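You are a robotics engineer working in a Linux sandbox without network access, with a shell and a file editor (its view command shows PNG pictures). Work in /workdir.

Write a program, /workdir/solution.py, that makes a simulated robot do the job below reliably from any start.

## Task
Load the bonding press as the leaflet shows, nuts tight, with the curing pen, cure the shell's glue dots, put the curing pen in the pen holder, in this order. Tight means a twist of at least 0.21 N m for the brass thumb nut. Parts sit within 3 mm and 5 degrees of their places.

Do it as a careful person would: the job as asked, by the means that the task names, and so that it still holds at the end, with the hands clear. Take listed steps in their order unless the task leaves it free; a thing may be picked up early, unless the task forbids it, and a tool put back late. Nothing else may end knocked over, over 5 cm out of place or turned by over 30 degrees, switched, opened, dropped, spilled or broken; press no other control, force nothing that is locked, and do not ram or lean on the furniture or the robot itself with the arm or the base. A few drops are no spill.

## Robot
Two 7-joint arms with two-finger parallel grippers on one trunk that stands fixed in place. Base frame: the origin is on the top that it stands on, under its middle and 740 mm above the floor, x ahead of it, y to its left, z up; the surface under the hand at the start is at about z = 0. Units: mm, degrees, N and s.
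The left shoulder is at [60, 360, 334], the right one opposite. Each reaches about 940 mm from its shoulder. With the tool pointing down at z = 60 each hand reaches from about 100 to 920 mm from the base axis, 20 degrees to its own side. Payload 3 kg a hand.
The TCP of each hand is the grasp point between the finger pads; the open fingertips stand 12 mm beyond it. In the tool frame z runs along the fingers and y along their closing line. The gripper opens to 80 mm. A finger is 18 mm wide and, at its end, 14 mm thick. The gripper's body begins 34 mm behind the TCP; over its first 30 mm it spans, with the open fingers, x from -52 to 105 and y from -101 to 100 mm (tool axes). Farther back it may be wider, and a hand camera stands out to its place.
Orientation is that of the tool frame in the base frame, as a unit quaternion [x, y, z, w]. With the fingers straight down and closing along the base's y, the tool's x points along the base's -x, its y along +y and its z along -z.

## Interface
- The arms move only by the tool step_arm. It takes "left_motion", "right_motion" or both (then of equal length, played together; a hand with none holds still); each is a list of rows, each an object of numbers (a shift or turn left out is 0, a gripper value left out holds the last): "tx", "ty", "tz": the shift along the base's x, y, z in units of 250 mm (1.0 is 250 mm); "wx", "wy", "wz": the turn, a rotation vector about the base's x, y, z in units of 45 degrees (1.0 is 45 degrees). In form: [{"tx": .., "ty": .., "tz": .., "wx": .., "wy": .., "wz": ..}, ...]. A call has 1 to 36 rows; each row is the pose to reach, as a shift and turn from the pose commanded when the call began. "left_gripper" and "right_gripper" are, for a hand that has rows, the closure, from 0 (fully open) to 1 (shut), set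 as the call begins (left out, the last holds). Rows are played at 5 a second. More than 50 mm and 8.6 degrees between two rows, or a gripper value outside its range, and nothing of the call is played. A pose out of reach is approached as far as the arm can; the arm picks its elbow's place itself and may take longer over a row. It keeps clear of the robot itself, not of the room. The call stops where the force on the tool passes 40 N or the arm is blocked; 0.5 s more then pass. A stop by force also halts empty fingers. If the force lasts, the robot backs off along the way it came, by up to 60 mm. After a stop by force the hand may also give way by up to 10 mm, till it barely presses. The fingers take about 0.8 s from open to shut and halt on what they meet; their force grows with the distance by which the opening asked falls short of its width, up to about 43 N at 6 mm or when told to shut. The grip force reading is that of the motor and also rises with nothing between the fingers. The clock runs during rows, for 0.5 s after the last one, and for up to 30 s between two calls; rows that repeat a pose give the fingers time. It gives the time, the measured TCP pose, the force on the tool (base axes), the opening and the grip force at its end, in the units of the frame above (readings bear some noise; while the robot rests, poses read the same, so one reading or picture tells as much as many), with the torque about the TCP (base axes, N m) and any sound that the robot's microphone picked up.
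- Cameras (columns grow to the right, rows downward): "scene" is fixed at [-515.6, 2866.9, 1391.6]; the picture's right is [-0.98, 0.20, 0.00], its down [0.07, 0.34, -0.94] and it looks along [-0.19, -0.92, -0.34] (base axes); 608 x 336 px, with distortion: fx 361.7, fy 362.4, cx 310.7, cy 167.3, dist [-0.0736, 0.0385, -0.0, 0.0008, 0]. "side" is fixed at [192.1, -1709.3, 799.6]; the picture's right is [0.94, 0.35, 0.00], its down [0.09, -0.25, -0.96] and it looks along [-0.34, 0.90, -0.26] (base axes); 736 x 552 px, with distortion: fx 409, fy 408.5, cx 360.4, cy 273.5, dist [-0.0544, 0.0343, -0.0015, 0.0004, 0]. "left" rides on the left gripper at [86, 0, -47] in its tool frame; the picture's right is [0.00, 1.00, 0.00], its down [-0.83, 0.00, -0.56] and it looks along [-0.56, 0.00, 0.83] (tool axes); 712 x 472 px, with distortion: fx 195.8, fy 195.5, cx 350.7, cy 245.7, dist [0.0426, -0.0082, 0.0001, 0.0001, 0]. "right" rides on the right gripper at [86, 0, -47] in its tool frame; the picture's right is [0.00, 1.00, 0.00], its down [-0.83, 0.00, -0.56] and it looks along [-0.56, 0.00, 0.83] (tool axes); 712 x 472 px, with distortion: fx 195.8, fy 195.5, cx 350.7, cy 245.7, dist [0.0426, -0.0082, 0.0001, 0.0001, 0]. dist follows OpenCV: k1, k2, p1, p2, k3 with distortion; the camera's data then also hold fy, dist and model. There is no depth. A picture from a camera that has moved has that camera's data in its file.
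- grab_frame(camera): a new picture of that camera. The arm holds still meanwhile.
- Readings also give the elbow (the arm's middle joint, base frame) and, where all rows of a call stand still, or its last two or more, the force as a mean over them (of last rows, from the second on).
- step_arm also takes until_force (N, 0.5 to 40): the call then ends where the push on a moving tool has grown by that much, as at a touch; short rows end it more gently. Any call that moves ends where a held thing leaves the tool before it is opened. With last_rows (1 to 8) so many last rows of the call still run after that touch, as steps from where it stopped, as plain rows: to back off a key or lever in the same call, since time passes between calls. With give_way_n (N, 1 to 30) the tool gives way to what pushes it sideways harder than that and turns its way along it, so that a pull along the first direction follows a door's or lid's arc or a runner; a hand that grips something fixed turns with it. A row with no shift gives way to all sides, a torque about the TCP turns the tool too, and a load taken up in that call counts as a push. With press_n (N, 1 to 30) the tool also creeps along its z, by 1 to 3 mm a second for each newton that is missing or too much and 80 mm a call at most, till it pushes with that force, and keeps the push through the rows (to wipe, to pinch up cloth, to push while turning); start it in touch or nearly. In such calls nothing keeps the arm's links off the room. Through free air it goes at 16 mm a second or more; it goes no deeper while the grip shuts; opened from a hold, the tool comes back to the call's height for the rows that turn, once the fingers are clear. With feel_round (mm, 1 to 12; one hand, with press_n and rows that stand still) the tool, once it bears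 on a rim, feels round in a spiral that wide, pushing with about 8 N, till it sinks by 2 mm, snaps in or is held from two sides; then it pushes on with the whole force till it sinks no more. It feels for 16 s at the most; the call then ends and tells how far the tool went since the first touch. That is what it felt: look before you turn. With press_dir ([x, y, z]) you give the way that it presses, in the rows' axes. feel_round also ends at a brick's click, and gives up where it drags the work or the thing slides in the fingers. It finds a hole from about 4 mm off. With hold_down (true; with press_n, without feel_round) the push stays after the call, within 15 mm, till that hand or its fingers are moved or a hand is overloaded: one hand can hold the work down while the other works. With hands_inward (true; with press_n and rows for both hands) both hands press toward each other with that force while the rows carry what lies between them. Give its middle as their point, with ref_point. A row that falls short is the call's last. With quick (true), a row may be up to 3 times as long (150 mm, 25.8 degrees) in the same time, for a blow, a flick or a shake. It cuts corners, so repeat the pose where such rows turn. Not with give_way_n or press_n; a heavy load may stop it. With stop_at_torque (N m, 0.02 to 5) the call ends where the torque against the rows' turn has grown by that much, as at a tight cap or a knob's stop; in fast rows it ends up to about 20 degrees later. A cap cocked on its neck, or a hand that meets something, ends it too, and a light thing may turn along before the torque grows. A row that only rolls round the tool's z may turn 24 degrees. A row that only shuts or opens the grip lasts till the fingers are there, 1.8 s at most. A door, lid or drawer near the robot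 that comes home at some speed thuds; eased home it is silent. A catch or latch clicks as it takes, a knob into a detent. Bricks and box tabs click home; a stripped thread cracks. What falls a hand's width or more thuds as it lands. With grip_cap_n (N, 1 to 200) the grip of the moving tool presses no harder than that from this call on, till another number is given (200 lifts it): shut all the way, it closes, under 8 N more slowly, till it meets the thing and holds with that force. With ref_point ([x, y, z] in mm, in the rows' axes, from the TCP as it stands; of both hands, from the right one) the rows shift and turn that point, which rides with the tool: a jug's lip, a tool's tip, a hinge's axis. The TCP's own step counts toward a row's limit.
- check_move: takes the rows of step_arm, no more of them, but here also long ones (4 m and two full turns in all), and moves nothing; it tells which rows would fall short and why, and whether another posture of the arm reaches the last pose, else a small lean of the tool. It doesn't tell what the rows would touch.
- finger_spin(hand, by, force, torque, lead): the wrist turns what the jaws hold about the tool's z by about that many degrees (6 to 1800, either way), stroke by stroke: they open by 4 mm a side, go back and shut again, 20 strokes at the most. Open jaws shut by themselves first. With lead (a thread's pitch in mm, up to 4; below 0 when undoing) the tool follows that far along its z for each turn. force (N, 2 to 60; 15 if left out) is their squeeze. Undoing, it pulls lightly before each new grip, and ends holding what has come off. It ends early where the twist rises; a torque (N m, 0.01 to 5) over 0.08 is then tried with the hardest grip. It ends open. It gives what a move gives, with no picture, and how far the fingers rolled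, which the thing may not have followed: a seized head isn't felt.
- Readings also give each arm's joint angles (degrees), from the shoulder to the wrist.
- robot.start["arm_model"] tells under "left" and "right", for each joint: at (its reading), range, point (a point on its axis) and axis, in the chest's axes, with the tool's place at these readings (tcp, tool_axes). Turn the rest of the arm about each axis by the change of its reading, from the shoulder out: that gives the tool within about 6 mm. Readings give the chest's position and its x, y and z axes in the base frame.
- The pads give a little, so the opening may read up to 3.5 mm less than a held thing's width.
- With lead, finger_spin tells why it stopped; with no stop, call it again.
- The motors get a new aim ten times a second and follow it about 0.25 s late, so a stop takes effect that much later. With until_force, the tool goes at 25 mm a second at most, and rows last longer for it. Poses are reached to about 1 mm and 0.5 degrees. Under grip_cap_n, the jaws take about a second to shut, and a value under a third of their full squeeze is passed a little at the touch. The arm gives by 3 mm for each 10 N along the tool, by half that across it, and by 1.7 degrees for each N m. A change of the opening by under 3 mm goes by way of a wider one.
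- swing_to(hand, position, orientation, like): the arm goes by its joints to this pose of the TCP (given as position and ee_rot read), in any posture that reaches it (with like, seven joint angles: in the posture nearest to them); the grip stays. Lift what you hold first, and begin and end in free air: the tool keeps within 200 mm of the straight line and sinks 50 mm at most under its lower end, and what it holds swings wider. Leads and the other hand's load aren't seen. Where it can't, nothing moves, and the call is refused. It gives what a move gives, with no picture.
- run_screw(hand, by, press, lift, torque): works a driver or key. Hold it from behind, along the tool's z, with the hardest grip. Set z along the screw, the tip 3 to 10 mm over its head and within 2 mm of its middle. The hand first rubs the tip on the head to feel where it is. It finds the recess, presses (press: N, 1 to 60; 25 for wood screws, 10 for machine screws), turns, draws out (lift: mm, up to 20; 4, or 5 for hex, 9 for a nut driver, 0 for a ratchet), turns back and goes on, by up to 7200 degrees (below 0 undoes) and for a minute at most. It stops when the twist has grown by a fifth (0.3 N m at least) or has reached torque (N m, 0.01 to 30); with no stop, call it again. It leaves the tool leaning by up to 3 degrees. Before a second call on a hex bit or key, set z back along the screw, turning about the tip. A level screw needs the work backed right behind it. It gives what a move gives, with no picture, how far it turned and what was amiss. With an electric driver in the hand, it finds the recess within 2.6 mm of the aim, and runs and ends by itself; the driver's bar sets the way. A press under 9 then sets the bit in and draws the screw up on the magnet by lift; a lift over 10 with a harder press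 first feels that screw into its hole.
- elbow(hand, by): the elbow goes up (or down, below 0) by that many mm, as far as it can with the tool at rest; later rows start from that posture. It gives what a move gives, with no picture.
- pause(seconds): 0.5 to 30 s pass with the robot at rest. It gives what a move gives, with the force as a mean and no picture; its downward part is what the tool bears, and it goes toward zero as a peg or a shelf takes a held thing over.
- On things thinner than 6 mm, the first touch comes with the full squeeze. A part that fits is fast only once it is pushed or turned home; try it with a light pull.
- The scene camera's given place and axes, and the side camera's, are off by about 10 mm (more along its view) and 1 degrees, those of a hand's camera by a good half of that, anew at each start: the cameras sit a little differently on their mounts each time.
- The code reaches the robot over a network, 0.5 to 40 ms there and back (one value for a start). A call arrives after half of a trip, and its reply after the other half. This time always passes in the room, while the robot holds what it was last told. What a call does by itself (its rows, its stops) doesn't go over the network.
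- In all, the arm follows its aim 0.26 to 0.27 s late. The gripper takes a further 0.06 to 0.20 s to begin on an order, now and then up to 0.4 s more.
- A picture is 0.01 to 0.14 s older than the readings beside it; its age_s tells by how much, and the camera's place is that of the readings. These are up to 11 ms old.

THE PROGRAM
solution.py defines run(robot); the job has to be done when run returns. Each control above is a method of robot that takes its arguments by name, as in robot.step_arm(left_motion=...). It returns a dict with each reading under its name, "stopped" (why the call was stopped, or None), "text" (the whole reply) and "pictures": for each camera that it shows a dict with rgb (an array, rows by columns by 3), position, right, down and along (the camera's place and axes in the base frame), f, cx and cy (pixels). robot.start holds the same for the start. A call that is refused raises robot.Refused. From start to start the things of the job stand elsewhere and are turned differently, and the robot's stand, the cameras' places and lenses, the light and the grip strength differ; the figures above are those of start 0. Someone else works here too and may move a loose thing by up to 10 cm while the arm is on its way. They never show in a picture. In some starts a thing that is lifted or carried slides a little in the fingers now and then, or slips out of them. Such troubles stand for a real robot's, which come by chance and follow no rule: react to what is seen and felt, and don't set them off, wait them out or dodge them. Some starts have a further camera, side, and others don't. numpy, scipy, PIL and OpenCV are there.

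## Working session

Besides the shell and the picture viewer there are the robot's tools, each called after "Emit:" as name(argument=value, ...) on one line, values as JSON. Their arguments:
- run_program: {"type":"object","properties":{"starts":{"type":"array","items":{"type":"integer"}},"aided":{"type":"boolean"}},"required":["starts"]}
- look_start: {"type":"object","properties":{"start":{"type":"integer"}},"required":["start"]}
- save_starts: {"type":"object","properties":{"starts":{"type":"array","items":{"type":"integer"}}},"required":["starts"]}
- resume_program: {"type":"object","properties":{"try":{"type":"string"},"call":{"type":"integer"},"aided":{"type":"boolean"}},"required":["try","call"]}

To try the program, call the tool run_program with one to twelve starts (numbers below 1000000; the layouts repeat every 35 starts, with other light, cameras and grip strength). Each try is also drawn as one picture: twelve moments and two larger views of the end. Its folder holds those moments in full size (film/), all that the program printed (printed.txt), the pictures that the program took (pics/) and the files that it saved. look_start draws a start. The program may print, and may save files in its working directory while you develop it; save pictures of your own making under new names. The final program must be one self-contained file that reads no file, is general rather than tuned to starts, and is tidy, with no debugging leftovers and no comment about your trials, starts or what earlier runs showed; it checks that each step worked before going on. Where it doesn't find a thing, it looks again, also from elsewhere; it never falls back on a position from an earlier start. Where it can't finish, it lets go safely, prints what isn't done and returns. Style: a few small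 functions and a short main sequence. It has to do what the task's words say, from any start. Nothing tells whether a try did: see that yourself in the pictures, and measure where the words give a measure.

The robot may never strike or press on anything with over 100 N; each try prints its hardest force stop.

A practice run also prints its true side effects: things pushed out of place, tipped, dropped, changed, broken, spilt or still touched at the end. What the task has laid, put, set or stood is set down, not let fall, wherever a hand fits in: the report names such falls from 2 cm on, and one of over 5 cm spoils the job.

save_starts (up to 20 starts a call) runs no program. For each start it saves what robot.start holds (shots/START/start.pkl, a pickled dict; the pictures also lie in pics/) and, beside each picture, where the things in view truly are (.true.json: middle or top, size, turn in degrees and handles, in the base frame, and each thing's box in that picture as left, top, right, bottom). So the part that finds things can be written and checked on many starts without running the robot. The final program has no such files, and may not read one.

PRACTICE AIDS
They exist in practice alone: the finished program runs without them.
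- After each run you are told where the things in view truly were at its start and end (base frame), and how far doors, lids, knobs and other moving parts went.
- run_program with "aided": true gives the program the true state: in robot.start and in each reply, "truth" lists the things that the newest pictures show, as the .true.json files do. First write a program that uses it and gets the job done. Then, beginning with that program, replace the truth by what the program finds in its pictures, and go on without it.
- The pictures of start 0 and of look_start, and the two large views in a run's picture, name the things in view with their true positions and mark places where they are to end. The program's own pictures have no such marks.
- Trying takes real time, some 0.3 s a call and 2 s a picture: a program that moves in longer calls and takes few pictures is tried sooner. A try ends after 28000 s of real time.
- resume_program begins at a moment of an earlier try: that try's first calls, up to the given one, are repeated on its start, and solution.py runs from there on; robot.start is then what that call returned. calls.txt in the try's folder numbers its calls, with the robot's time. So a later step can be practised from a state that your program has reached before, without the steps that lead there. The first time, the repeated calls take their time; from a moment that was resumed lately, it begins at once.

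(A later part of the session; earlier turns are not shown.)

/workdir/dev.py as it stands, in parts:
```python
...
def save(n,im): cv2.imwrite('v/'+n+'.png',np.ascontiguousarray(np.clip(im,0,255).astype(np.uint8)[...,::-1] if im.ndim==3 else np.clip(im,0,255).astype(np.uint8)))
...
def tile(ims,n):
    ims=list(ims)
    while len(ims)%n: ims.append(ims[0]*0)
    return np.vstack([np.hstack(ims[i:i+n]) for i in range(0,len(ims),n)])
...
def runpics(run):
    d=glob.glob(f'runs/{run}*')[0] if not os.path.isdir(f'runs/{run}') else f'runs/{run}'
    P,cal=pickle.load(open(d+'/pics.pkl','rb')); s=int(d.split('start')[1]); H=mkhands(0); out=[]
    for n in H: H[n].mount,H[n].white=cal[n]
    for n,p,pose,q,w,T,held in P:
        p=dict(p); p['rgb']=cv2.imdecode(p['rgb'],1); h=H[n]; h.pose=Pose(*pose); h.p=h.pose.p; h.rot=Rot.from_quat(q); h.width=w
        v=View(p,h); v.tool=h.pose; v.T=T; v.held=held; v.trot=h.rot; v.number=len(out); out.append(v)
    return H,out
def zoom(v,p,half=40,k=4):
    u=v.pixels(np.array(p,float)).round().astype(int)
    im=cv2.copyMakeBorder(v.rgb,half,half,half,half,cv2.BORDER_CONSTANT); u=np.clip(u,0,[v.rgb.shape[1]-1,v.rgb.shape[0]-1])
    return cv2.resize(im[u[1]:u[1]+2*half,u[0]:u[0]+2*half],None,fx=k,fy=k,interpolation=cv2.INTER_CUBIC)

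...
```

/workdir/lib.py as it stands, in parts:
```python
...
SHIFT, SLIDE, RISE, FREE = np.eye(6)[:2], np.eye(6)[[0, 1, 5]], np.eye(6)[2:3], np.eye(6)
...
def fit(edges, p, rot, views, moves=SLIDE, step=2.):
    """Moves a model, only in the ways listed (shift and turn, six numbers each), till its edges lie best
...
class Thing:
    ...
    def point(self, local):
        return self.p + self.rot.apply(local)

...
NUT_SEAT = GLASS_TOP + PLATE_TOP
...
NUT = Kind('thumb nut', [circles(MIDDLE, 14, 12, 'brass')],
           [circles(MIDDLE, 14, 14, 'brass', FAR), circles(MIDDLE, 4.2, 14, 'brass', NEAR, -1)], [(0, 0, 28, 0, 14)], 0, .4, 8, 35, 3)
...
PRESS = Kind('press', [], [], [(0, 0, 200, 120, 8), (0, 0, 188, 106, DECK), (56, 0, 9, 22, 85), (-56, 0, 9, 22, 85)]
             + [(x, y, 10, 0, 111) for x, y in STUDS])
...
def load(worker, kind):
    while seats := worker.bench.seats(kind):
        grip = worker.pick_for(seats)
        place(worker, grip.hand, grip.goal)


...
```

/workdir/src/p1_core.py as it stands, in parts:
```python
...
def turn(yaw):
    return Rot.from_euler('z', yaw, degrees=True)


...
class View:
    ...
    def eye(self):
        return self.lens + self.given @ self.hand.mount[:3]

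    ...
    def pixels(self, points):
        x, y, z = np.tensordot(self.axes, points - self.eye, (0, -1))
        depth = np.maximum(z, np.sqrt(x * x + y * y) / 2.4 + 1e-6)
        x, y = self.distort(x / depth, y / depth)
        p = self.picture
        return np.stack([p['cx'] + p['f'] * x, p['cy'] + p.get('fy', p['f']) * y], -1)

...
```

```bash
cd /workdir; ./lg 028_start5 "load shell" 200; ls runs/028_start5 runs/028_start5/film; ls runs | tail -5
```

```text
  260 load shell
  260  choose <shell [364.7 336.1   0. ] y67.9 s0.80 m0.77> [<shell [274.8  49.7  64. ] y90.0>] [ ]
  260   -> [r w76 (364.7,336.1,16.0 y-112 l10)->(274.8,49.7,80.0 y90 l10)] 
  265    ->  <shell [365.2 337.    0. ] y67.9 s0.80 m0.77>TRUE[365.0, 337.0, 7.0] y68.0 t0 z[0.0, 13.0]
  272   STOP r (365.6,337.4,25.8 y-112 l10) F [-0.8, -0.2, 0.9] 5 :  
  275   find_near shell [365.2 337.    0. ]
  300     -> [<shell [366.6 387.6   0. ] y64.3 s0.85 m0.79>] 
  300     -> [] 
  300     -> [] 
  300     -> [] 
  300     -> [] 
  300   !! take the fingers did not get hold of the shell
  300  !! load the fingers did not get hold of the shell
  300 load shell
  300  choose <shell [366.6 387.6   0. ] y64.3 s0.85 m0.79> [<shell [274.8  49.7  64. ] y90.0>] [ ]
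  300   -> [l w76 (366.6,387.6,16.0 y64 l10)->(274.8,49.7,80.0 y-90 l10)] 
  306    ->  <shell [366.7 388.1   0. ] y64.1 s0.85 m0.79>TRUE[366.0, 388.0, 7.0] y64.0 t0 z[0.0, 13.0]
  317   ->  width 57.4
  324    ->  #40 w57.4 held [-2.6  0.  16.2] centre [274.8  49.2 116.3] TRUE[275.0, 49.0, 117.0] y-90.0 t0 z[110.0, 123.0]
  332   STOP l (274.9,49.5,80.0 y-90 l10) F [-0.6, 0.1, 0.3] 12 :  
  332   -> True (274.9,49.5,80.0 y-90 l10) F[-0.6, 0.1, 0.3]
  335   -> <shell [274.4  49.2  64. ] y90.5 s0.72 m0.00> off [-0.4 -0.5  0. ] TRUE[275.0, 50.0, 71.0] y-89.0 t0 z[64.0, 77.0]
  335 load display
  335  choose <display [535.9 349.1   0. ] y112.5 s0.60 m0.65> [<display [274.8  49.7  67. ] y90.0>] [ ]
  335   -> [l w44 (535.9,349.1,16.0 y-67 l0)->(274.8,49.7,83.0 y-90 l-0)] 
  339    ->  <display [536.8 349.6   0. ] y112.8 s0.60 m0.65>TRUE[537.0, 350.0, 5.0] y-67.0 t0 z[0.0, 9.0]
  353   ->  width 24.6
  357    ->  #43 w24.6 held [-0.5  0.  15.9] centre [275.5  51.  106.9] TRUE[276.0, 51.0, 107.0] y-90.0 t0 z[102.0, 112.0]
  363   -> True (275.6,49.6,90.0 y-90 l-0) F[0.2, 0.2, 0.8]
  366   -> <display [274.1  46.2  63.8] y90.2 t3.0 s0.63 m0.00> off [-0.8 -3.5 -3.2] TRUE[274.0, 49.0, 72.0] y-90.0 t0 z[67.0, 76.0]
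  377   -> <display [274.6  49.4  66. ] y90.4 t3.2 s0.60 m0.00> off [-0.2 -0.3 -1. ] TRUE[274.0, 49.0, 72.0] y-90.0 t0 z[67.0, 76.0]
  377 load glass
  377  choose <glass [454.6 329.6  13.5] y90.0 t2.3 s0.56 m0.65> [<glass [274.8  49.7  77. ] y90.0>] [ ]
  377   -> [l w76 (454.0,329.6,26.3 y-90 l0)->(274.3,49.7,89.8 y-90 l-0)] 
  382    ->  <glass [454.6 329.7  13.5] y90.1 t2.3 s0.56 m0.65>TRUE[455.0, 330.0, 16.0] y-90.0 t0 z[14.0, 18.0]
  396   ->  width 56.5
  400    ->  #49 w56.5 held [-0.5  0.  13.2] centre [274.2  49.9 115.3] TRUE[274.0, 50.0, 116.0] y-90.0 t0 z[114.0, 118.0]
  406   STOP l (275.2,50.2,89.6 y-90 l0) F [0.0, 0.6, 1.2] 7 :  
  406   -> True (275.2,50.2,89.6 y-90 l0) F[0.0, 0.6, 1.2]
  410   -> <glass [274.7  49.6  77. ] y90.1 s0.38 m0.00> off [-0.1 -0.1  0. ] TRUE[275.0, 51.0, 79.0] y-90.0 t0 z[77.0, 81.0]
  410 load pressure plate
  410  choose <plate [ 168.  -137.9    0. ] y168.7 s0.37 m0.67> [<plate [274.8  49.7  81. ] y90.0>] []
  410   -> [l w52 (168.0,-137.9,38.0 y-146 l0)->(274.8,49.7,119.0 y-90 l-0)] 
  413    ->  <plate [ 168.  -137.7    0. ] y168.7 s0.37 m0.67>TRUE[168.0, -137.0, 23.0] y-11.0 t0 z[0.0, 45.0]
  427   ->  width 31.5
  432    ->  #52 w31.5 held [-0.6  0.  38.1] centre [275.7  49.3 153.6] TRUE[275.0, 49.0, 154.0] y90.0 t1 z[131.0, 177.0]
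  440   STOP l (274.2,50.3,126.0 y-45 l-0) F [0.8, 0.1, -3.6] 13 :  
  440    ->  #53 w31.5 held [-0.6  0.  38.1] centre [274.8  49.8 110.4] TRUE[274.0, 50.0, 110.0] y90.0 t0 z[88.0, 133.0]
  445   STOP l (275.9,50.9,119.3 y-45 l0) F [-0.5, -0.8, -0.9] 5  sank
  445   -> True (275.9,50.9,119.3 y-45 l0) F[-0.5, -0.8, -0.9]
  449   -> <plate [276.1  50.   81. ] y90.0 s0.65 m0.00> off [1.2 0.2 0. ] TRUE[276.0, 51.0, 103.0] y90.0 t0 z[81.0, 126.0]
  449 start_nut
  449  choose <nut [ 209.2 -299.5    0. ] s0.77 m0.80> [<nut [274.8 127.7 106. ]>] [ ]
  449  choose <nut [ 209.2 -299.5    0. ] s0.77 m0.80> [<nut [ 360.  -125.1    0. ]>] [  ]
  449   -> [l w38 (209.2,-299.5,16.0 y0 l40)->(360.0,-125.1,16.0 y-90 l40)] 
  458    ->  <nut [ 209.1 -299.     0. ] s0.77 m0.80>TRUE[209.0, -299.0, 7.0] y-7.0 t0 z[0.0, 14.0]
  472   ->  width 26.8
  476    ->  #56 w26.8 held [-10.2   0.   12. ] centre [ 360.2 -124.9   42.5] TRUE[360.0, -125.0, 43.0] y-97.0 t0 z[35.0, 50.0]
  483   STOP l (361.0,-125.6,15.6 y-90 l40) F [-0.5, 0.4, 0.4] 5 :  
  483   -> True (361.0,-125.6,15.6 y-90 l40) F[-0.5, 0.4, 0.4]
  486  choose <nut [ 360.  -125.1    0. ]> [<nut [274.8 127.7 106. ]>] [ ]
  486   -> [l w46 (360.0,-125.1,16.0 y-105 l0)->(274.8,-28.3,122.0 y-120 l-0)] 
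  489    ->  <nut [ 360.9 -125.     0. ]>TRUE[361.0, -125.0, 7.0] y-97.0 t0 z[0.0, 14.0]
  499   !! take the thumb nut slipped out of the fingers
  499  !! start_nut the thumb nut slipped out of the fingers
  500 STOP l (361.3,-126.1,50.7 y-105 l0) F [-0.4, -0.3, -0.5] 1 : the held thing left the tool 
  500 find_near thumb nut [ 361.3 -126.    50.7]
  511   -> [<nut [ 360.3 -125.5    0. ] s0.75 m0.86>] 
  511   -> [<nut [245.8  23.2  64. ] s0.44 m0.40>] 
  511   -> [] 
  511   -> [] 
  511   -> [] 
  511 start_nut
  511  choose <nut [ 360.3 -125.5    0. ] s0.75 m0.86> [<nut [274.8 127.7 106. ]>] [ ]
  511   -> [l w46 (360.3,-125.5,16.0 y-105 l0)->(274.8,-28.3,122.0 y-120 l-0)] 
  514    ->  <nut [ 360.1 -124.8    0. ] s0.75 m0.86>TRUE[360.0, -125.0, 7.0] y-89.0 t0 z[0.0, 14.0]
  528   ->  width 26.5
  530    ->  #62 w26.5 held [-0.9  0.  16.3] centre [275.1 -28.1 148.8] TRUE[275.0, -28.0, 149.0] y-105.0 t1 z[142.0, 156.0]
  537   STOP l (275.3,-27.2,122.7 y-120 l0) F [1.0, 0.0, -0.1] 5 :  
  537   -> True (275.3,-27.2,122.7 y-120 l0) F[1.0, 0.0, -0.1]
  537  spin left 540
  577   ->  (274.9,-28.0,121.7 y-121 l0) rolled 540.0 w42.0
  580   ->  [[274.8 -28.3 104.3] 0.69]TRUE[275.0, -28.0, 112.0] y75.0 t0 z[105.0, 119.0]
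  580 turn_nut 0
  580  choose <nut [274.8 -28.3 104.3]> [<nut [274.8 -28.3 104.3]>] [ ]
  580   -> [l w46 (274.8,-28.3,120.3 y-105 l0)->(274.8,-28.3,120.3 y-120 l-0)] 
  594  spin left 1332.00
  659   ->  (275.5,-27.0,118.1 y65 l0) rolled 1090.0 w43.0
  662   ->  [[274.8 -28.3 100.8] 0.71]TRUE[275.0, -28.0, 108.0] y73.0 t0 z[101.0, 115.0]
  662 start_nut
  662  choose <nut [ 491.6 -345.9    0. ] s0.70 m0.72> [<nut [274.8 127.7 106. ]>] [ ]
  665   STOP l (439.3,145.3,380.2 y64 l0) F [-0.3, -0.5, 0.3]  left hand out of reach, approached as far as the arm can: row 12 (row 12: joint 2, 7 at its end (1 is at the shoulder); short by 28.0 mm 
  665  choose <nut [ 491.6 -345.9    0. ] s0.70 m0.72> [<nut [ 360.  -125.1    0. ]>] [  ]
  665   -> [r w46 (491.6,-345.9,16.0 y30 l0)->(360.0,-125.1,16.0 y90 l-0)] 
  674    ->  <nut [ 490.6 -346.1    0. ] s0.70 m0.72>TRUE[492.0, -345.0, 7.0] y-51.0 t0 z[0.0, 14.0]
  686   ->  width 26.9
  688  STOP r (407.3,-174.9,115.2 y74 l0) F [0.3, 0.4, 0.2] 10 : the held thing left the tool 
  688  !! start_nut the right hand could not get to [ 360. -125.   51.]
  689 find_near thumb nut [ 407.3 -174.9  115.2]
  698   -> [<nut [ 477.8 -291.1    0. ] s0.76 m0.79>] 
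  698   -> [] 
  698   -> [] 
  698   -> [] 
  698   -> [] 
  698 start_nut
  698  choose <nut [ 477.8 -291.1    0. ] s0.76 m0.79> [<nut [274.8 127.7 106. ]>] [ ]
  705  choose <nut [ 477.8 -291.1    0. ] s0.76 m0.79> [<nut [ 360.  -125.1    0. ]>] [  ]
  705   -> [r w46 (477.8,-291.1,16.0 y-15 l0)->(360.0,-125.1,16.0 y90 l-0)] 
  712    ->  <nut [ 477.1 -291.1    0. ] s0.76 m0.79>TRUE[478.0, -291.0, 7.0] y-34.0 t0 z[0.0, 14.0]
  725   ->  width 26.5
  730    ->  #70 w26.5 held [-0.1  0.  16.6] centre [ 360.3 -125.4   42.1] TRUE[360.0, -124.0, 42.0] y71.0 t1 z[35.0, 49.0]
  736   STOP r (360.0,-125.4,18.1 y90 l-0) F [-0.7, -1.3, 1.3] 5 :  
  736   -> True (360.0,-125.4,18.1 y90 l-0) F[-0.7, -1.3, 1.3]
  740  choose <nut [ 360.  -125.1    0. ]> [<nut [274.8 127.7 106. ]>] [ ]
  740   -> [r w46 (360.0,-125.1,16.0 y90 l0)->(274.8,127.7,122.0 y120 l-0)] 
  742    ->  <nut [ 359.6 -126.     0. ]>TRUE[360.0, -124.0, 7.0] y73.0 t0 z[0.0, 14.0]
  754   ->  width 26.6
  758    ->  #72 w26.3 held [ 0.1 -0.  19.9] centre [274.9 128.  144.5] TRUE[274.0, 130.0, 144.0] y104.0 t0 z[137.0, 151.0]
  764   STOP r (275.3,127.2,130.7 y120 l0) F [1.3, -2.0, -0.8] 3 :  
  764    ->  #73 w26.3 held [ 0.1 -0.  19.9] centre [275.3 127.1 117.8] TRUE[275.0, 129.0, 117.0] y104.0 t0 z[110.0, 125.0]
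  770   STOP r (275.7,126.7,126.7 y120 l0) F [0.6, -1.3, 1.5] 5  sank
  770   -> True (275.7,126.7,126.7 y120 l0) F[0.6, -1.3, 1.5]
  770  spin right 540
  810   ->  (274.8,128.3,124.8 y119 l0) rolled 540.0 w41.6
  813   find_near thumb nut [274.8 127.7 106. ]
  822     -> [] 
  822     -> [] 
  822     -> [] 
  822     -> [] 
  822     -> [<nut [273.7 125.9  98.7] s0.62 m0.63>] 
  822  !! start_nut a thumb nut is not on its stud
  822 start_nut
  822  choose <nut [273.7 125.9  98.7] s0.62 m0.63> [<nut [274.8 127.7 106. ]>] [ ]
  824   STOP r (313.5,199.7,206.4 y61 l45) F [-0.3, 0.2, 0.8]  right hand out of reach, approached as far as the arm can: row 1 (row 1: the arm would meet the other arm; short by 12.0 mm and 0.0 degre
  825   STOP r (313.7,189.2,208.4 y60 l44) F [0.7, 0.0, 0.5]  right hand out of reach, approached as far as the arm can: row 1 (row 1: the arm would meet the other arm; short by 31.0 mm and 4.0 degree
  825  choose <nut [273.7 125.9  98.7] s0.62 m0.63> [<nut [ 360.  -125.1    0. ]>] [  ]
  825   -> [r w46 (273.7,125.9,114.7 y105 l0)->(360.0,-125.1,16.0 y90 l-0)] 
  831    ->  <nut [273.7 125.9  98.7] s0.62 m0.63>TRUE[275.0, 128.0, 112.0] y-76.0 t0 z[105.0, 119.0]
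  844   STOP r (275.4,126.4,115.9 y105 l0) F [0.4, -0.3, -0.6] 3 : the force on the tool passed its limit at 40 N (the readings are from after the stop) 
  844   ->  width 27.0
  845  STOP r (275.4,126.4,116.0 y105 l1) F [1.1, 2.2, -1.4] 2 : the force on the tool passed its limit at 59 N (the readings are from after the stop) 
  845  !! start_nut the right hand could not get to [ 360. -124.   51.]
  845 put_back right
  846  STOP r (275.5,126.4,116.0 y105 l1) F [0.0, -0.4, 0.0] 2 : the force on the tool passed its limit at 40 N (the readings are from after the stop) 
  846  !! put_back the right hand could not get to [274. 127. 149.]
  846 put_back right
  847  STOP r (275.4,126.4,116.0 y105 l1) F [-0.1, 0.8, -0.7] 2 : the force on the tool passed its limit at 40 N (the readings are from after the stop) 
  847  !! put_back the right hand could not get to [274. 127. 149.]
  847 put_back right
  848  STOP r (275.5,126.4,116.0 y105 l1) F [0.2, 1.5, -0.1] 2 : the force on the tool passed its limit at 45 N (the readings are from after the stop) 
  848  !! put_back the right hand could not get to [274. 127. 149.]
  848 put_back right
  848  STOP r (275.5,126.4,116.0 y105 l1) F [-0.6, -0.5, 0.0] 2 : the force on the tool passed its limit at 40 N (the readings are from after the stop) 
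  848  !! put_back the right hand could not get to [274. 127. 149.]
  848 put_back right
  849  STOP r (275.4,126.4,116.0 y105 l1) F [-0.2, 0.8, -0.1] 2 : the force on the tool passed its limit at 40 N (the readings are from after the stop) 
  849  !! put_back the right hand could not get to [274. 127. 149.]
  849 put_back right
  850  STOP r (275.5,126.4,116.0 y105 l1) F [-0.7, 1.3, -0.4] 2 : the force on the tool passed its limit at 45 N (the readings are from after the stop) 
  850  !! put_back the right hand could not get to [274. 127. 149.]
  850 put_back right
  851  STOP r (275.5,126.4,116.0 y105 l1) F [-0.7, 0.4, -0.1] 2 : the force on the tool passed its limit at 40 N (the readings are from after the stop) 
  851  !! put_back the right hand could not get to [274. 127. 149.]
  851 put_back right
  852  STOP r (275.5,126.4,116.0 y105 l1) F [0.5, 0.0, -0.2] 2 : the force on the tool passed its limit at 40 N (the readings are from after the stop) 
  852  !! put_back the right hand could not get to [274. 127. 149.]
  853 STOP r (275.5,126.4,116.0 y105 l1) F [-0.4, 0.1, -0.6] 2 :  
  858 STOP r (272.1,124.5,297.8 y105 l1) F [-0.4, 0.1, -0.3] 5 : the force on the tool passed its limit at 40 N (the readings are from after the stop) 
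  858 END 826
runs/028_start5:
calls.txt
film
film.png
log.txt
pics
pics.pkl
printed.txt
prof.txt
solution.py
state1.pkl
state2.pkl
state3.pkl
state4.pkl
state5.pkl
state6.pkl
state7.pkl
state8.pkl

runs/028_start5/film:
00_0s.png
01_29s.png
02_56s.png
03_130s.png
04_163s.png
05_205s.png
06_258s.png
07_323s.png
08_399s.png
09_522s.png
10_731s.png
11_858s.png
025_start2
026_start2
027_start2
028_start1
028_start5
```

```bash
cd /workdir; ./lg 028_start1 "load pressure" 200
```

```text
  448 load pressure plate
  448  choose <plate [ 137.  -142.1    0. ] y110.8 s0.37 m0.57> [<plate [275.4  50.7  81. ] y90.0>] []
  448   -> [l w52 (137.0,-142.1,38.0 y-129 l0)->(275.4,50.7,119.0 y-90 l-0)] 
  451    ->  <plate [ 137.5 -143.     0. ] y110.7 s0.37 m0.57>TRUE[137.0, -143.0, 23.0] y-69.0 t0 z[0.0, 45.0]
  466   ->  width 31.5
  469    ->  #58 w31.5 held [ 0.1  0.  38.1] centre [274.   50.2 153. ] TRUE[274.0, 50.0, 153.0] y-90.0 t0 z[130.0, 175.0]
  472   STOP l (276.1,51.1,140.7 y-150 l0) F [0.2, -0.2, -4.7] 6 :  
  472    ->  #59 w31.5 held [ 0.1  0.  38.1] centre [276.2  51.1 125.1] TRUE[276.0, 51.0, 125.0] y-90.0 t0 z[102.0, 148.0]
  477   STOP l (275.6,51.0,119.4 y-151 l1) F [0.5, -0.5, -2.7] 5  sank
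  477   -> True (275.6,51.0,119.4 y-151 l1) F[0.5, -0.5, -2.7]
  480   -> <plate [275.4  50.6  81. ] y90.5 s0.71 m0.00> off [ 0.  -0.1  0. ] TRUE[275.0, 51.0, 103.0] y-90.0 t0 z[81.0, 126.0]
  480 start_nut
  480  choose <nut [471.2  -0.3   0. ] s0.77 m0.68> [<nut [275.4 128.7 106. ]>] [ ]
  480   -> [l w46 (471.2,-0.3,16.0 y-30 l0)->(275.3,-27.3,122.0 y-120 l-0)] 
  486    ->  <nut [471.2  -0.    0. ] s0.77 m0.68>TRUE[471.0, -1.0, 7.0] y-20.0 t0 z[0.0, 14.0]
  500   ->  width 26.5
  504    ->  #62 w26.5 held [-0.9  0.  15.5] centre [275.3 -27.8 148.9] TRUE[275.0, -28.0, 149.0] y-109.0 t0 z[142.0, 156.0]
  511   STOP l (275.6,-26.9,122.0 y-120 l0) F [-0.8, 0.5, 0.2] 5 :  
  511   -> True (275.6,-26.9,122.0 y-120 l0) F[-0.8, 0.5, 0.2]
  511  spin left 540
  552   ->  (274.9,-28.2,119.6 y-120 l-1) rolled 540.0 w41.8
  555   ->  [[275.3 -27.3 104.2] 0.53]TRUE[275.0, -28.0, 112.0] y74.0 t0 z[105.0, 119.0]
  555 turn_nut 0
  555  choose <nut [275.3 -27.3 104.2]> [<nut [275.3 -27.3 104.2]>] [ ]
  555   -> [l w46 (275.3,-27.3,120.2 y-105 l0)->(275.3,-27.3,120.2 y-120 l-0)] 
  566  spin left 1296.00
  633   ->  (275.0,-28.3,119.2 y64 l-0) rolled 1090.0 w42.6
  636   ->  [[275.3 -27.3 100.1] 0.67]TRUE[275.0, -28.0, 108.0] y79.0 t0 z[101.0, 115.0]
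  636 start_nut
  636  choose <nut [ 407.6 -184.     0. ] s0.82 m0.78> [<nut [275.4 128.7 106. ]>] [ ]
  640   STOP l (441.3,143.0,382.2 y63 l-0) F [0.1, 0.0, 0.7]  left hand out of reach, approached as far as the arm can: row 12 (row 12: joint 2, 7 at its end (1 is at the shoulder); short by 31.0 mm a
  640   -> [r w46 (407.6,-184.0,16.0 y60 l0)->(275.4,128.7,122.0 y120 l-0)] 
  645    ->  <nut [ 408.5 -184.1    0. ] s0.82 m0.78>TRUE[408.0, -184.0, 7.0] y-163.0 t0 z[0.0, 14.0]
  659   ->  width 26.4
  663    ->  #66 w26.4 held [-0.2  0.  15.2] centre [275.7 130.2 146.9] TRUE[276.0, 130.0, 147.0] y-103.0 t0 z[140.0, 154.0]
  669   STOP r (275.4,129.1,126.2 y120 l0) F [0.9, 0.9, 1.5] 3 :  
  669    ->  #67 w26.4 held [-0.2  0.  15.2] centre [275.3 129.1 118. ] TRUE[276.0, 129.0, 118.0] y-103.0 t0 z[111.0, 125.0]
  674   STOP r (274.8,128.5,121.5 y120 l0) F [0.2, -0.2, 1.6] 5  sank
  674   -> True (274.8,128.5,121.5 y120 l0) F[0.2, -0.2, 1.6]
  674  spin right 540
  706   ->  (274.9,128.4,119.8 y-60 l0) rolled 540.0 w41.8
  709   ->  [[275.4 128.7 104.2] 0.72]TRUE[275.0, 128.0, 112.0] y76.0 t0 z[105.0, 119.0]
  709 turn_nut 1 0.30
  709  choose <nut [275.4 128.7 104.2]> [<nut [275.4 128.7 104.2]>] [ ]
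  709   -> [r w46 (275.4,128.7,120.2 y105 l0)->(275.4,128.7,120.2 y120 l-0)] 
  728  spin right 1080
  796   ->  (276.1,128.0,115.5 y-66 l0) rolled 1070.0 w42.9
  796  spin right 1080
  864   ->  (275.2,127.3,112.7 y-67 l1) rolled 900.0 w41.8
  864  spin right 1080
  924   ->  (276.0,128.2,113.3 y-68 l1) rolled 720.0 w42.4
  928   ->  [[275.4 128.7  97.6] 0.67]TRUE[275.0, 128.0, 105.0] y59.0 t0 z[98.0, 112.0]
  928 turn_nut 0 0.30
  928  choose <nut [275.3 -27.3 100.1]> [<nut [275.3 -27.3 100.1]>] [ ]
  928   -> [r w46 (275.3,-27.3,116.1 y105 l0)->(275.3,-27.3,116.1 y90 l-0)] 
  946  spin right 1080
  988   STOP r (275.3,-27.8,116.6 y29 l-0) F [-0.5, -0.7, -0.4] the twist at the wrist rose to the torque asked for 
  988   ->  (275.3,-27.8,116.6 y29 l-0) rolled 234.0 w42.4
  991   ->  [[275.3 -27.3 100.5] 0.60]TRUE[275.0, -28.0, 107.0] y-46.0 t0 z[100.0, 114.0]
  991 turn_nut 1 0.30
  991  choose <nut [275.4 128.7  97.6]> [<nut [275.4 128.7  97.6]>] [ ]
  991   -> [r w46 (275.4,128.7,113.6 y105 l0)->(275.4,128.7,113.6 y120 l-0)] 
 1003  spin right 1080
 1048   STOP r (275.1,128.1,112.6 y131 l0) F [0.5, -0.3, -0.2] the twist at the wrist rose to the torque asked for 
 1048   ->  (275.1,128.1,112.6 y131 l0) rolled 329.0 w41.6
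 1051   ->  [[275.4 128.7  98. ] 0.47]TRUE[275.0, 128.0, 105.0] y59.0 t0 z[98.0, 112.0]
 1051 cure
 1051  amber_dots
 1055   -> [] 
 1055  load curing pen
 1055  choose <pen [ 390.2 -319.4    6. ] s0.79 m0.00> [<pen [256.4  95.8 108.7]>] []
 1058   STOP r (303.0,69.5,381.1 y83 l11) F [-6.8, 4.6, 0.1] 8 : the force on the tool passed its limit at 55 N (the readings are from after the stop) (hand on the other arm) 
 1058   -> [r w40 (390.2,-319.4,117.0 y0 l0)->(256.4,95.8,219.7 y120 l-0)] 
 1060   STOP r (315.6,45.6,380.7 y78 l10) F [1.4, -0.7, 0.0] 4 : the force on the tool passed its limit at 43 N (the readings are from after the stop) (hand on the other arm) 
 1060   !! take the right hand could not get to [ 390. -319.  217.]
 1060  !! cure the right hand could not get to [ 390. -319.  217.]
 1060 cure
 1060  amber_dots
 1062   STOP r (292.7,87.0,378.2 y92 l8) F [0.0, -0.7, 0.5] 5 : the force on the tool passed its limit at 40 N (the readings are from after the stop) (hand on the other arm) 
 1065   -> [] 
 1065  load curing pen
 1065  choose <pen [ 390.2 -319.4    6. ] s0.79 m0.00> [<pen [256.4  95.8 108.7]>] []
 1068   STOP r (329.7,57.7,377.3 y59 l11) F [0.4, -1.0, 0.2] 8 : the force on the tool passed its limit at 52 N (the readings are from after the stop) (hand on the other arm) 
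 1068   -> [r w40 (390.2,-319.4,117.0 y0 l0)->(256.4,95.8,219.7 y120 l-0)] 
 1072    ->  <pen [ 390.6 -319.5    6. ] s0.79 m0.00>TRUE[390.0, -320.0, 67.0] y-90.0 t0 z[6.0, 128.0]
 1086   ->  width 17.3
 1091   ->  #77 w17.3 held [ -0.4   0.  108.4] centre [258.3  96.5 241. ] TRUE[259.0, 96.0, 239.0] y30.0 t0 z[178.0, 300.0]
 1106   ->  #79 w17.3 held [ -0.4   0.  108.4] centre [293.2  96.2 240.3] TRUE[294.0, 95.0, 239.0] y30.0 t0 z[178.0, 300.0]
 1122   ->  #81 w17.3 held [ -0.4   0.  113.3] centre [296.3   4.3 235.7] TRUE[297.0, 4.0, 239.0] y30.0 t0 z[178.0, 300.0]
 1136   ->  #83 w17.3 held [ -0.4   0.  113.3] centre [256.9   6.3 237.7] TRUE[258.0, 6.0, 241.0] y30.0 t0 z[180.0, 302.0]
 1155    ->  #85 w17.3 held [ -0.4   0.  113.3] centre [ 390.4 -320.9  136.7] TRUE[389.0, -321.0, 140.0] y-90.0 t0 z[79.0, 201.0]
 1166   STOP r (390.9,-318.7,116.1 y-0 l0) F [0.2, 0.3, 0.3] 25 :  
 1166   -> True (390.9,-318.7,116.1 y-0 l0) F[0.2, 0.3, 0.3]
 1169   -> <pen [ 390.2 -318.8    6. ] s0.73 m0.00> off [0.  0.6 0. ] TRUE[390.0, -319.0, 67.0] y-90.0 t0 z[6.0, 128.0]
 1169  amber_dots
 1177   -> [] 
 1180 STOP r (394.5,-4.9,377.6 y49 l8) F [-0.5, 1.0, -0.5] 10 : the force on the tool passed its limit at 45 N (the readings are from after the stop) (hand on the other arm) 
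 1180 END 970
```

```bash
cd /workdir; grep -n -i "spin" runs/028_start1/calls.txt | cut -c1-400; cat runs/028_start1/printed.txt | cut -c1-300 | tail -30; ls runs/028_start1; grep -l "finger_spin" runs/*/calls.txt; head -50 runs/028_start1/prof.txt | cut -c1-150
```

```text
343:343 552.3 s finger_spin
359:359 633.4 s finger_spin
391:391 706.2 s finger_spin
411:411 795.5 s finger_spin
412:412 863.5 s finger_spin
413:413 924.4 s finger_spin
433:433 987.5 s finger_spin
449:449 1047.8 s finger_spin
Trying again: the locating pin is not where it was
Trying again: the locating pin is not where it was
Trying again: the right hand could not get to [ 390. -319.  217.]
calls.txt
film
film.png
log.txt
pics
pics.pkl
printed.txt
prof.txt
solution.py
state1.pkl
state10.pkl
state11.pkl
state12.pkl
state2.pkl
state3.pkl
state4.pkl
state5.pkl
state6.pkl
state7.pkl
state8.pkl
state9.pkl
runs/013_start0/calls.txt
runs/014_start0/calls.txt
runs/020_start2/calls.txt
runs/028_start1/calls.txt
runs/028_start5/calls.txt
         5474935 function calls (5233260 primitive calls) in 969.439 seconds

   Ordered by: cumulative time
   List reduced from 689 to 45 due to restriction <45>

   ncalls  tottime  percall  cumtime  percall filename:lineno(function)
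        1    0.000    0.000  969.492  969.492 solution.py:1434(run)
       13    0.002    0.000  968.308   74.485 solution.py:1513(retry)
       13    0.000    0.000  968.283   74.483 solution.py:1424(retry)
   153/16    0.008    0.000  968.279   60.517 solution.py:1471(g)
     4673  893.136    0.191  893.136    0.191 {built-in method select.select}
      396    0.007    0.000  749.040    1.892 solution.py:138(call)
      384    0.012    0.000  410.898    1.070 solution.py:144(step)
      342    0.077    0.000  340.703    0.996 solution.py:149(follow)
        4    0.000    0.000  329.298   82.325 solution.py:1363(turn_nut)
        8    0.000    0.000  326.651   40.831 solution.py:1337(spin)
        9    0.000    0.000  313.884   34.876 solution.py:1331(load)
       14    0.000    0.000  226.936   16.210 solution.py:1278(pick_for)
        9    0.001    0.000  163.526   18.170 solution.py:1315(place)
       14    0.003    0.000  159.463   11.390 solution.py:1155(take)
       11    0.000    0.000  150.446   13.677 solution.py:1220(carry)
        9    0.000    0.000  142.298   15.811 solution.py:1230(set_down)
       70    0.001    0.000  131.280    1.875 solution.py:988(fly)
        2    0.000    0.000  126.642   63.321 solution.py:1400(cure)
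       11    0.001    0.000  118.513   10.774 solution.py:1205(lower)
        2    0.000    0.000  106.548   53.274 solution.py:1353(start_nut)
       89    0.013    0.000  105.070    1.181 solution.py:1481(look)
       37    0.002    0.000   97.972    2.648 solution.py:997(look_from)
       45    0.002    0.000   95.501    2.122 solution.py:174(settle)
       15    0.001    0.000   95.078    6.339 solution.py:1143(close_on)
        1    0.001    0.001   91.899   91.899 solution.py:1032(get_bearings)
       23    0.005    0.000   83.982    3.651 solution.py:1002(view_of)
       18    0.030    0.002   70.060    3.892 solution.py:1107(choose)
       92    0.006    0.000   64.194    0.698 solution.py:964(allows)
        4    0.000    0.000   56.408   14.102 solution.py:1388(shine_on)
        9    0.001    0.000   54.453    6.050 solution.py:1015(views_of)
       15    0.001    0.000   40.973    2.732 solution.py:1138(bring_over)
        1    0.000    0.000   31.784   31.784 solution.py:1022(survey)
       30    0.000    0.000   30.719    1.024 solution.py:181(set_opening)
       15    0.001    0.000   30.105    2.007 solution.py:1173(let_go)
       13    0.000    0.000   29.975    2.306 solution.py:1085(recheck)
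       29    0.053    0.002   29.660    1.023 solution.py:695(search)
        2    0.000    0.000   29.525   14.763 solution.py:1072(find_again)
        2    0.000    0.000   29.524   14.762 solution.py:1063(find_near)
        1    0.000    0.000   25.612   25.612 solution.py:728(take_stock)
       20    0.002    0.000   24.893    1.245 solution.py:1186(check_hold)
        9    0.000    0.000   22.772    2.530 solution.py:978(park)
```

View /workdir/runs/028_start1/film.png

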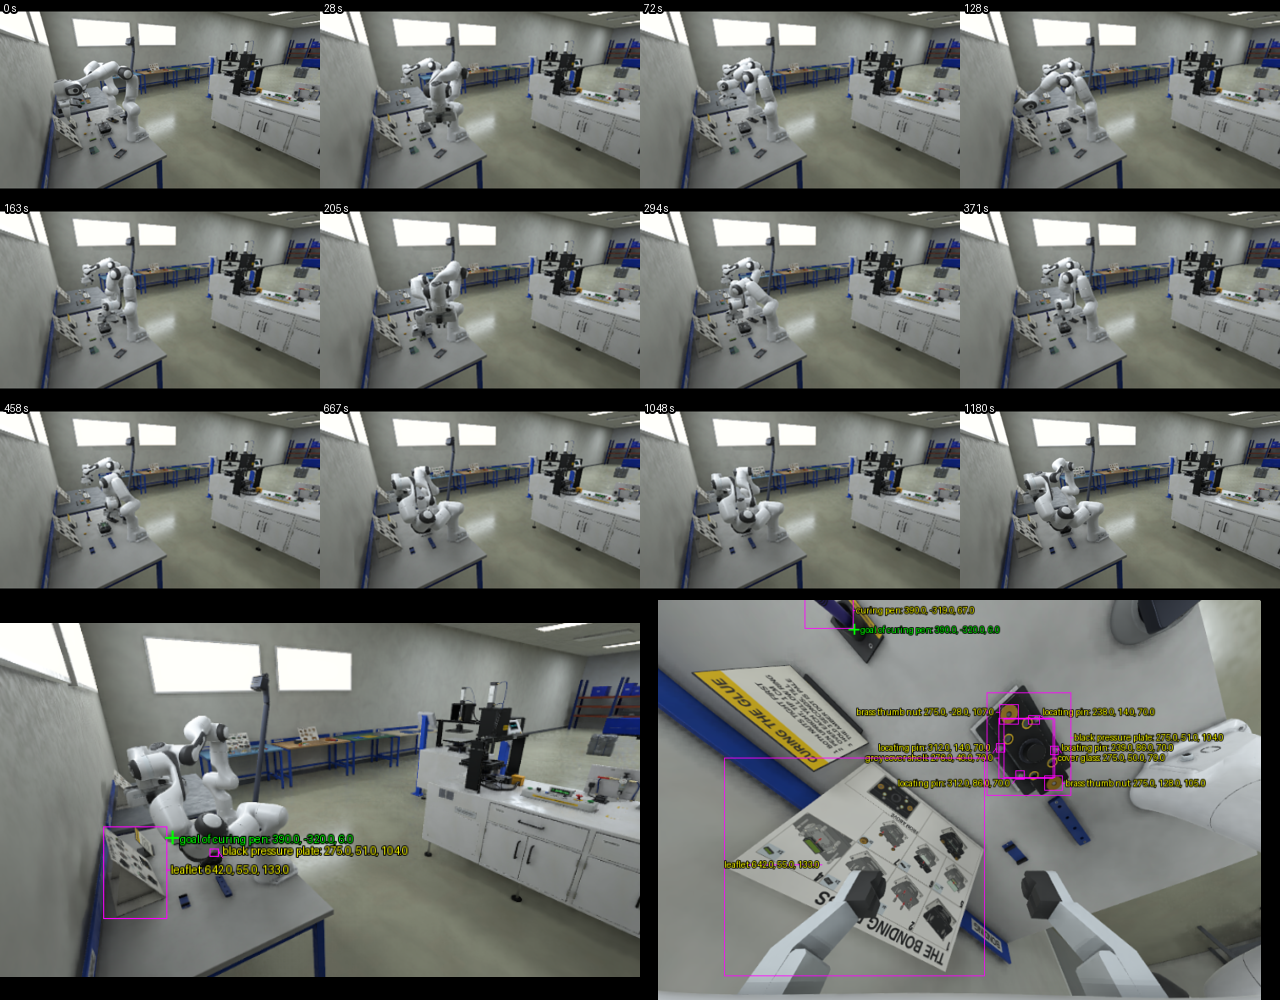

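```bash
cd /workdir; grep -i -A6 "spin\|rolled" runs/013_start0/printed.txt runs/014_start0/printed.txt runs/020_start2/printed.txt -h | cut -c1-420 | head -70; python - <<E
import pickle
s=pickle.load(open('shots/0/start.pkl','rb'))
for n in ('left','right'):
    print({k:v for k,v in s['arm_model'][n].items()})
E
grep "STOP l (441" runs/028_start1/log.txt
```

```text
fingers rolled: 720.0
strokes: 5
spin [274.6 -27.9 119.1] F [-0.2  0.6 -0.5] T [0.01, 0.03, 0.03] w 41.8 0.0 312.5 ['fingers rolled: 720.0', 'strokes: 5']
['fingers rolled: 720.0', 'strokes: 5'] {'stopped': None, 'clock': 312.5, 'stops so far': '2, the hardest at 40 N', 'fingers rolled': 720.0, 'strokes': 5, 'pictures': {}}
   truth [([275.0, -28.0, 111.0], -166.0, 0, [104.0, 118.0]), ([385.0, 15.0, 7.0], -2.0, 0, [0.0, 14.0])]

spin [274.8 -27.9 116.1] F [ 0.6 -0.7 -0.5] T [-0.02, 0.0, 0.01] w 41.8 0.1 365.4 ['fingers rolled: 720.0', 'strokes: 5']
['fingers rolled: 720.0', 'strokes: 5'] {'stopped': None, 'clock': 365.4, 'stops so far': '2, the hardest at 40 N', 'fingers rolled': 720.0, 'strokes': 5, 'pictures': {}}
   truth [([275.0, -28.0, 108.0], -167.0, 0, [101.0, 115.0]), ([385.0, 15.0, 7.0], -2.0, 0, [0.0, 14.0])]

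spin [275.2 -27.8 113.5] F [-0.3 -0.2  0.2] T [-0.01, -0.01, 0.02] w 41.8 0.0 417.9 ['fingers rolled: 720.0', 'strokes: 5']
['fingers rolled: 720.0', 'strokes: 5'] {'stopped': None, 'clock': 417.9, 'stops so far': '2, the hardest at 40 N', 'fingers rolled': 720.0, 'strokes': 5, 'pictures': {}}
   truth [([275.0, -28.0, 106.0], -168.0, 0, [99.0, 113.0]), ([385.0, 15.0, 7.0], -2.0, 0, [0.0, 14.0])]

spin [274.8 -27.7 111. ] F [-0.1  0.2  1.3] T [0.05, -0.02, -0.01] w 41.8 0.0 470.4 ['fingers rolled: 720.0', 'strokes: 5']
['fingers rolled: 720.0', 'strokes: 5'] {'stopped': None, 'clock': 470.4, 'stops so far': '2, the hardest at 40 N', 'fingers rolled': 720.0, 'strokes': 5, 'pictures': {}}
   truth [([275.0, -28.0, 103.0], -169.0, 0, [96.0, 110.0]), ([385.0, 15.0, 7.0], -2.0, 0, [0.0, 14.0])]

spin [275.1 -27.8 111.3] F [ 0.  -0.2 -0.2] T [0.02, -0.01, 0.01] w 42.1 0.1 520.4 ['fingers rolled: 437.0', 'strokes: 5', 'stopped: the twist at the wrist rose to the torque asked for']
['fingers rolled: 437.0', 'strokes: 5', 'stopped: the twist at the wrist rose to the torque asked for'] {'stopped': 'the twist at the wrist rose to the torque asked for', 'clock': 520.4, 'stops so far': '2, the hardest at 40 N', 'fingers rolled': 437.0, 'strokes': 5, 'pictures': {}}
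   truth [([275.0, -28.0, 102.0], -123.0, 0, [95.0, 109.0]), ([385.0, 15.0, 7.0], -2.0, 0, [0.0, 14.0])]
--
spin [275.  -27.7 121.2] F [-0.4  0.9  0.3] T [-0.02, -0.01, 0.01] w 41.5 0.1 408.0 ['fingers rolled: 400.0', 'strokes: 4']
   truth [([275.0, -28.0, 107.0], 153.0, 0, [100.0, 114.0]), ([385.0, 15.0, 7.0], -2.0, 0, [0.0, 14.0])]
[([276.0, 49.0, 112.0], -90.0, 6, [80.0, 143.0])]
at [385.1  14.7  15.7] F [-0.5 -0.3 -0.4] T [-0.02, -0.04, 0.0] w 47.6 0.0 422.9 []
above [274.8 128.  130.9] F [ 1.  -1.6  4.6] T [0.04, -0.01, 0.0] w 26.3 42.8 432.6 []
   truth [([275.0, -28.0, 107.0], 153.0, 0, [100.0, 114.0]), ([275.0, 128.0, 122.0], -104.0, 0, [115.0, 129.0])]
touch [274.8 128.2 131.1] F [-0.6 -0.5  2.2] T [0.01, -0.01, 0.05] w 26.3 43.1 433.7 ['stopped in row 3 (right hand): the force on the tool changed by as much as was asked; the commanded pose now l']
--
spin [274.7 128.8 133.2] F [ 1.3 -0.2 -0.7] T [-0.01, -0.02, 0.02] w 41.8 0.1 498.4 ['fingers rolled: 1020.0', 'strokes: 7']
   truth [([275.0, -28.0, 107.0], 153.0, 0, [100.0, 114.0]), ([275.0, 127.0, 122.0], -47.0, 6, [113.0, 131.0])]
[([276.0, 49.0, 112.0], -90.0, 6, [80.0, 143.0])]
spin [271.5 128.4 138.6] F [-0.3 -0.9  0. ] T [0.01, 0.01, -0.02] w 42.8 0.0 563.8 ['fingers rolled: 900.0', 'strokes: 6']
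   truth [([275.0, -28.0, 107.0], 153.0, 0, [100.0, 114.0]), ([270.0, 128.0, 122.0], 132.0, 6, [113.0, 131.0])]
[([276.0, 49.0, 112.0], -90.0, 6, [80.0, 143.0])]
spin [274.8 -27.7 119.4] F [ 0.6  0.1 -0.6] T [0.02, 0.01, -0.05] w 42.3 0.0 603.3 ['fingers rolled: 360.0', 'strokes: 4']
   truth [([275.0, -28.0, 106.0], 155.0, 0, [99.0, 113.0]), ([270.0, 127.0, 125.0], 132.0, 7, [116.0, 135.0])]
[([276.0, 48.0, 112.0], -90.0, 7, [78.0, 147.0])]
spin [273.2 127.7 142.6] F [-0.7 -0.2 -0.7] T [0.0, -0.03, -0.01] w 41.6 0.1 639.7 ['fingers rolled: 360.0', 'strokes: 4']
   truth [([275.0, -28.0, 106.0], 155.0, 0, [99.0, 113.0]), ([274.0, 127.0, 125.0], 135.0, 7, [116.0, 135.0])]
[([276.0, 48.0, 113.0], -90.0, 7, [78.0, 147.0])]
pen [ 389.8 -320.8  116.8] F [-0.4  0.8 -0.4] T [-0.01, 0.0, 0.01] w 17.3 43.0 654.7 []
   truth [([390.0, -319.0, 211.0], -91.0, 0, [150.0, 272.0])]
cure [256.5   5.1 221.1] F [ 0.4 -0.7  0.2] T [-0.03, -0.01, -0.01] w 17.3 43.0 662.0 []
   truth [([257.0, 5.0, 171.0], -91.0, 0, [110.0, 232.0])]
{'at': [8.03, -28.41, 4.3, 145.59, 2.3, 62.77, 10.76], 'range': [[-164.0, 164.0], [-99.0, 99.0], [-164.0, 164.0], [6.0, 174.0], [-164.0, 164.0], [-33.0, 179.0], [-209.0, 119.0]], 'point': [[60.0, 360.0, 0.0], [60.0, 360.0, 0.0], [-88.9, 381.0, 278.0], [-18.1, 364.8, 317.1], [353.8, 290.7, 214.7], [353.8, 290.7, 214.7], [440.3, 274.3, 107.7]], 'axis': [[0.0, 0.0, -1.0], [0.1397, 0.9902, 0.0], [0.4711, -0.0664, -0.8796], [0.2046, 0.9782, 0.0357], [-0.8736, 0.166, 0.4575], [0.1867, 0.9824, 0.0], [0.0, 0.0, 1.0]], 'slides': [False, False, False, False, False, False, False], 'tcp': [440.3, 274.3, 7.7], 'tool_axes': [[-1.0, 0.0, 0.0], [0.0, 1.0, 0.0], [0.0, 0.0, -1.0]]}
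{'at': [10.16, -13.55, 5.42, 129.09, 1.41, 64.41, 14.83], 'range': [[-164.0, 164.0], [-99.0, 99.0], [-164.0, 164.0], [6.0, 174.0], [-164.0, 164.0], [-33.0, 179.0], [-209.0, 119.0]], 'point': [[60.0, -360.0, 0.0], [60.0, -360.0, 0.0], [-12.9, -373.1, 307.2], [64.3, -351.3, 326.5], [433.0, -251.6, 235.0], [433.0, -251.6, 235.0], [518.1, -229.1, 128.0]], 'axis': [[0.0, 0.0, 1.0], [-0.1764, 0.9843, 0.0], [-0.2307, -0.0413, 0.9721], [-0.266, 0.9637, -0.0221], [0.8719, 0.2308, -0.4319], [-0.2558, 0.9667, 0.0], [0.0, 0.0, -1.0]], 'slides': [False, False, False, False, False, False, False], 'tcp': [518.1, -229.1, 28.0], 'tool_axes': [[-1.0, 0.0001, 0.0], [0.0001, 1.0, 0.0], [0.0, 0.0, -1.0]]}
  640   STOP l (441.3,143.0,382.2 y63 l-0) F [0.1, 0.0, 0.7]  left hand out of reach, approached as far as the arm can: row 12 (row 12: joint 2, 7 at its end (1 is at the shoulder); short by 31.0 mm and 1.0 degrees) [-39.6, 98.9, 129.8, 124.7, -72.9, 128.0, -208.9]
```

```bash
cd /workdir; python -u - <<E
from dev import *
H,V=runpics('028_start5')
for v in V[70:78]: print(v.number,v.hand.name,v.tool.p,round(v.tool.yaw),round(v.tool.lean),v.held and v.held[0])
v=V[74]
for z in (NUT_SEAT,102,106):
    print(fit(NUT.edges,np.array([274.8,127.7,z]),turn(0),[v],RISE,1.)[::2])
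print(fit(NUT.edges,np.array([274.8,127.7,105]),turn(0),[v],np.eye(6)[:3],1.)[::2])
H1,V1=runpics('028_start1')
save('a',tile([zoom(V[k],[274.8,127.7,112],60,3) for k in (73,74,75)]+[zoom(V1[k],[274.8,127.7,112],60,3) for k in (68,69,71)],3))
for v in V1[66:]: print(v.number,v.hand.name,v.tool.p,round(v.tool.yaw),round(v.tool.lean),v.held and v.held[0])
E
```

```text
70 right [ 360.3 -125.6   51.7] 90 0 thumb nut
71 right [ 359.9 -126.3  116.4] 90 0 None
72 right [274.9 128.  157.4] -240 0 thumb nut
73 right [275.3 127.2 130.7] -240 0 thumb nut
74 right [274.8 128.9 182.6] -241 0 None
75 right [319.8 230.4 191. ] 66 25 None
76 right [311.6 233.7 190.5] 71 25 None
77 right [313.4 199.2 176.5] 61 45 None
(array([274.8 , 127.7 ,  91.95]), np.float32(0.13581997))
(array([274.8, 127.7,  92. ]), np.float32(0.13528118))
(array([274.8, 127.7, 107.5]), np.float32(0.11927658))
(array([274.05, 129.45, 105.25]), np.float32(0.14320749))
66 right [275.7 130.1 155.1] -240 0 thumb nut
67 right [275.4 129.1 126.2] -240 0 thumb nut
68 right [273.8 129.5 177.1] -60 0 None
69 right [274.3 127.6 169.8] -68 1 None
70 right [274.8 -28.3 174. ] 29 0 None
71 right [274.1 128.7 169.7] -229 0 None
72 right [277.5 171.5 174.6] 90 10 None
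73 right [281.5  81.5 175.8] 85 10 None
74 right [292.7  87.  378.2] -268 8 None
75 right [316.5  68.7 177. ] 60 10 None
76 right [ 390.2 -318.4  216.3] 0 0 None
77 right [258.4  96.6 288.4] -240 0 curing pen
78 right [257.   95.7 217.5] -240 0 curing pen
79 right [293.4  95.9 287.7] -240 0 curing pen
80 right [294.3  95.9 217.7] -240 0 curing pen
81 right [296.5   4.  288. ] -240 0 curing pen
82 right [295.2   6.  222.2] -240 0 curing pen
83 right [257.1   5.9 290. ] -240 0 curing pen
84 right [256.5   5.4 222.7] -240 0 curing pen
85 right [ 390.1 -321.   189. ] 0 0 curing pen
86 right [ 389.9 -319.1  173.8] 0 0 None
87 right [238.2 161.9 175.4] -240 10 None
88 right [315.3  72.5 176.2] 59 10 None
```

View /workdir/v/a.png

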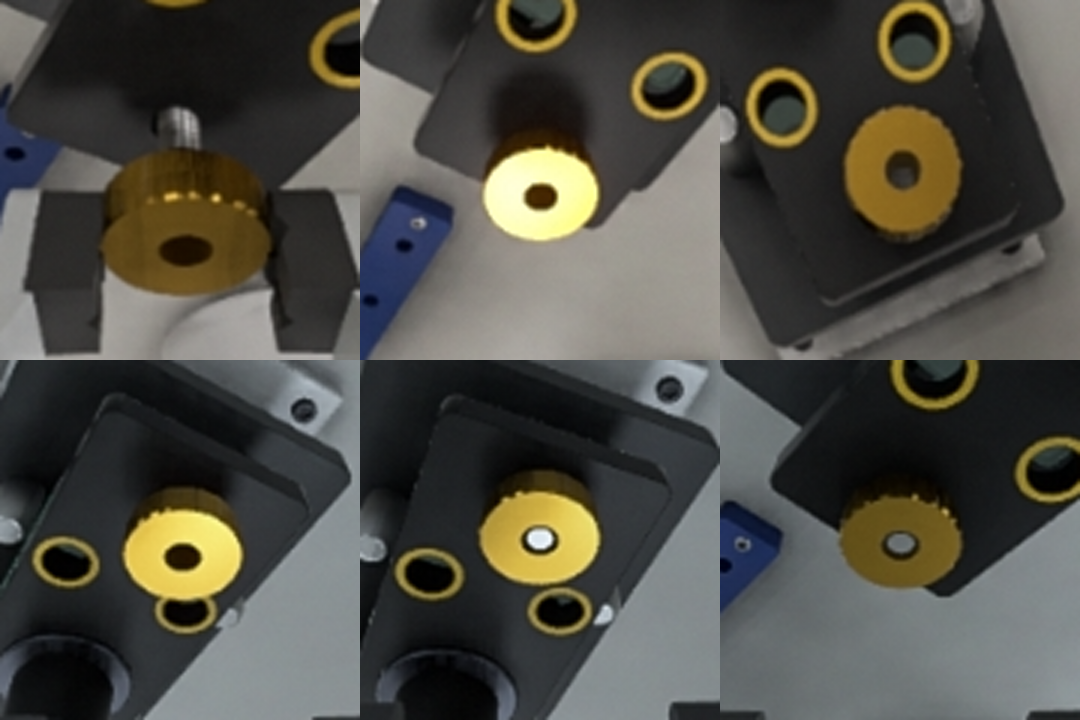

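```bash
cd /workdir; python -u - <<E
from dev import *
H,V=runpics('028_start5')
v=V[74]; u=v.pixels(np.array([274.8,127.7,119])).astype(int); print(v.rgb[u[1]-12:u[1]+13:4,u[0]+9], v.hand.white)
H1,V1=runpics('028_start1')
P=Thing(PRESS,np.array([275.4,50.7,0]),turn(90))
ims=[zoom(V1[k],P.point([x,0,90]),45,5) for k,x in ((72,45),(73,-45),(75,-45),(87,45),(88,-45),(78,45))]
save('a',tile(ims,3))
for k in (72,73,75,87,88): print(V1[k].eye)
E
```

```text
[[255. 255. 165.]
 [255. 255. 177.]
 [255. 255. 187.]
 [255. 255. 181.]
 [254. 255. 169.]
 [255. 255. 155.]
 [255. 251. 162.]] [176.87 172.56 165.93]
[275.13  95.04 233.95]
[272.56   5.57 235.2 ]
[276.33   4.06 236.86]
[274.41  94.58 234.82]
[274.5    7.57 235.31]
```

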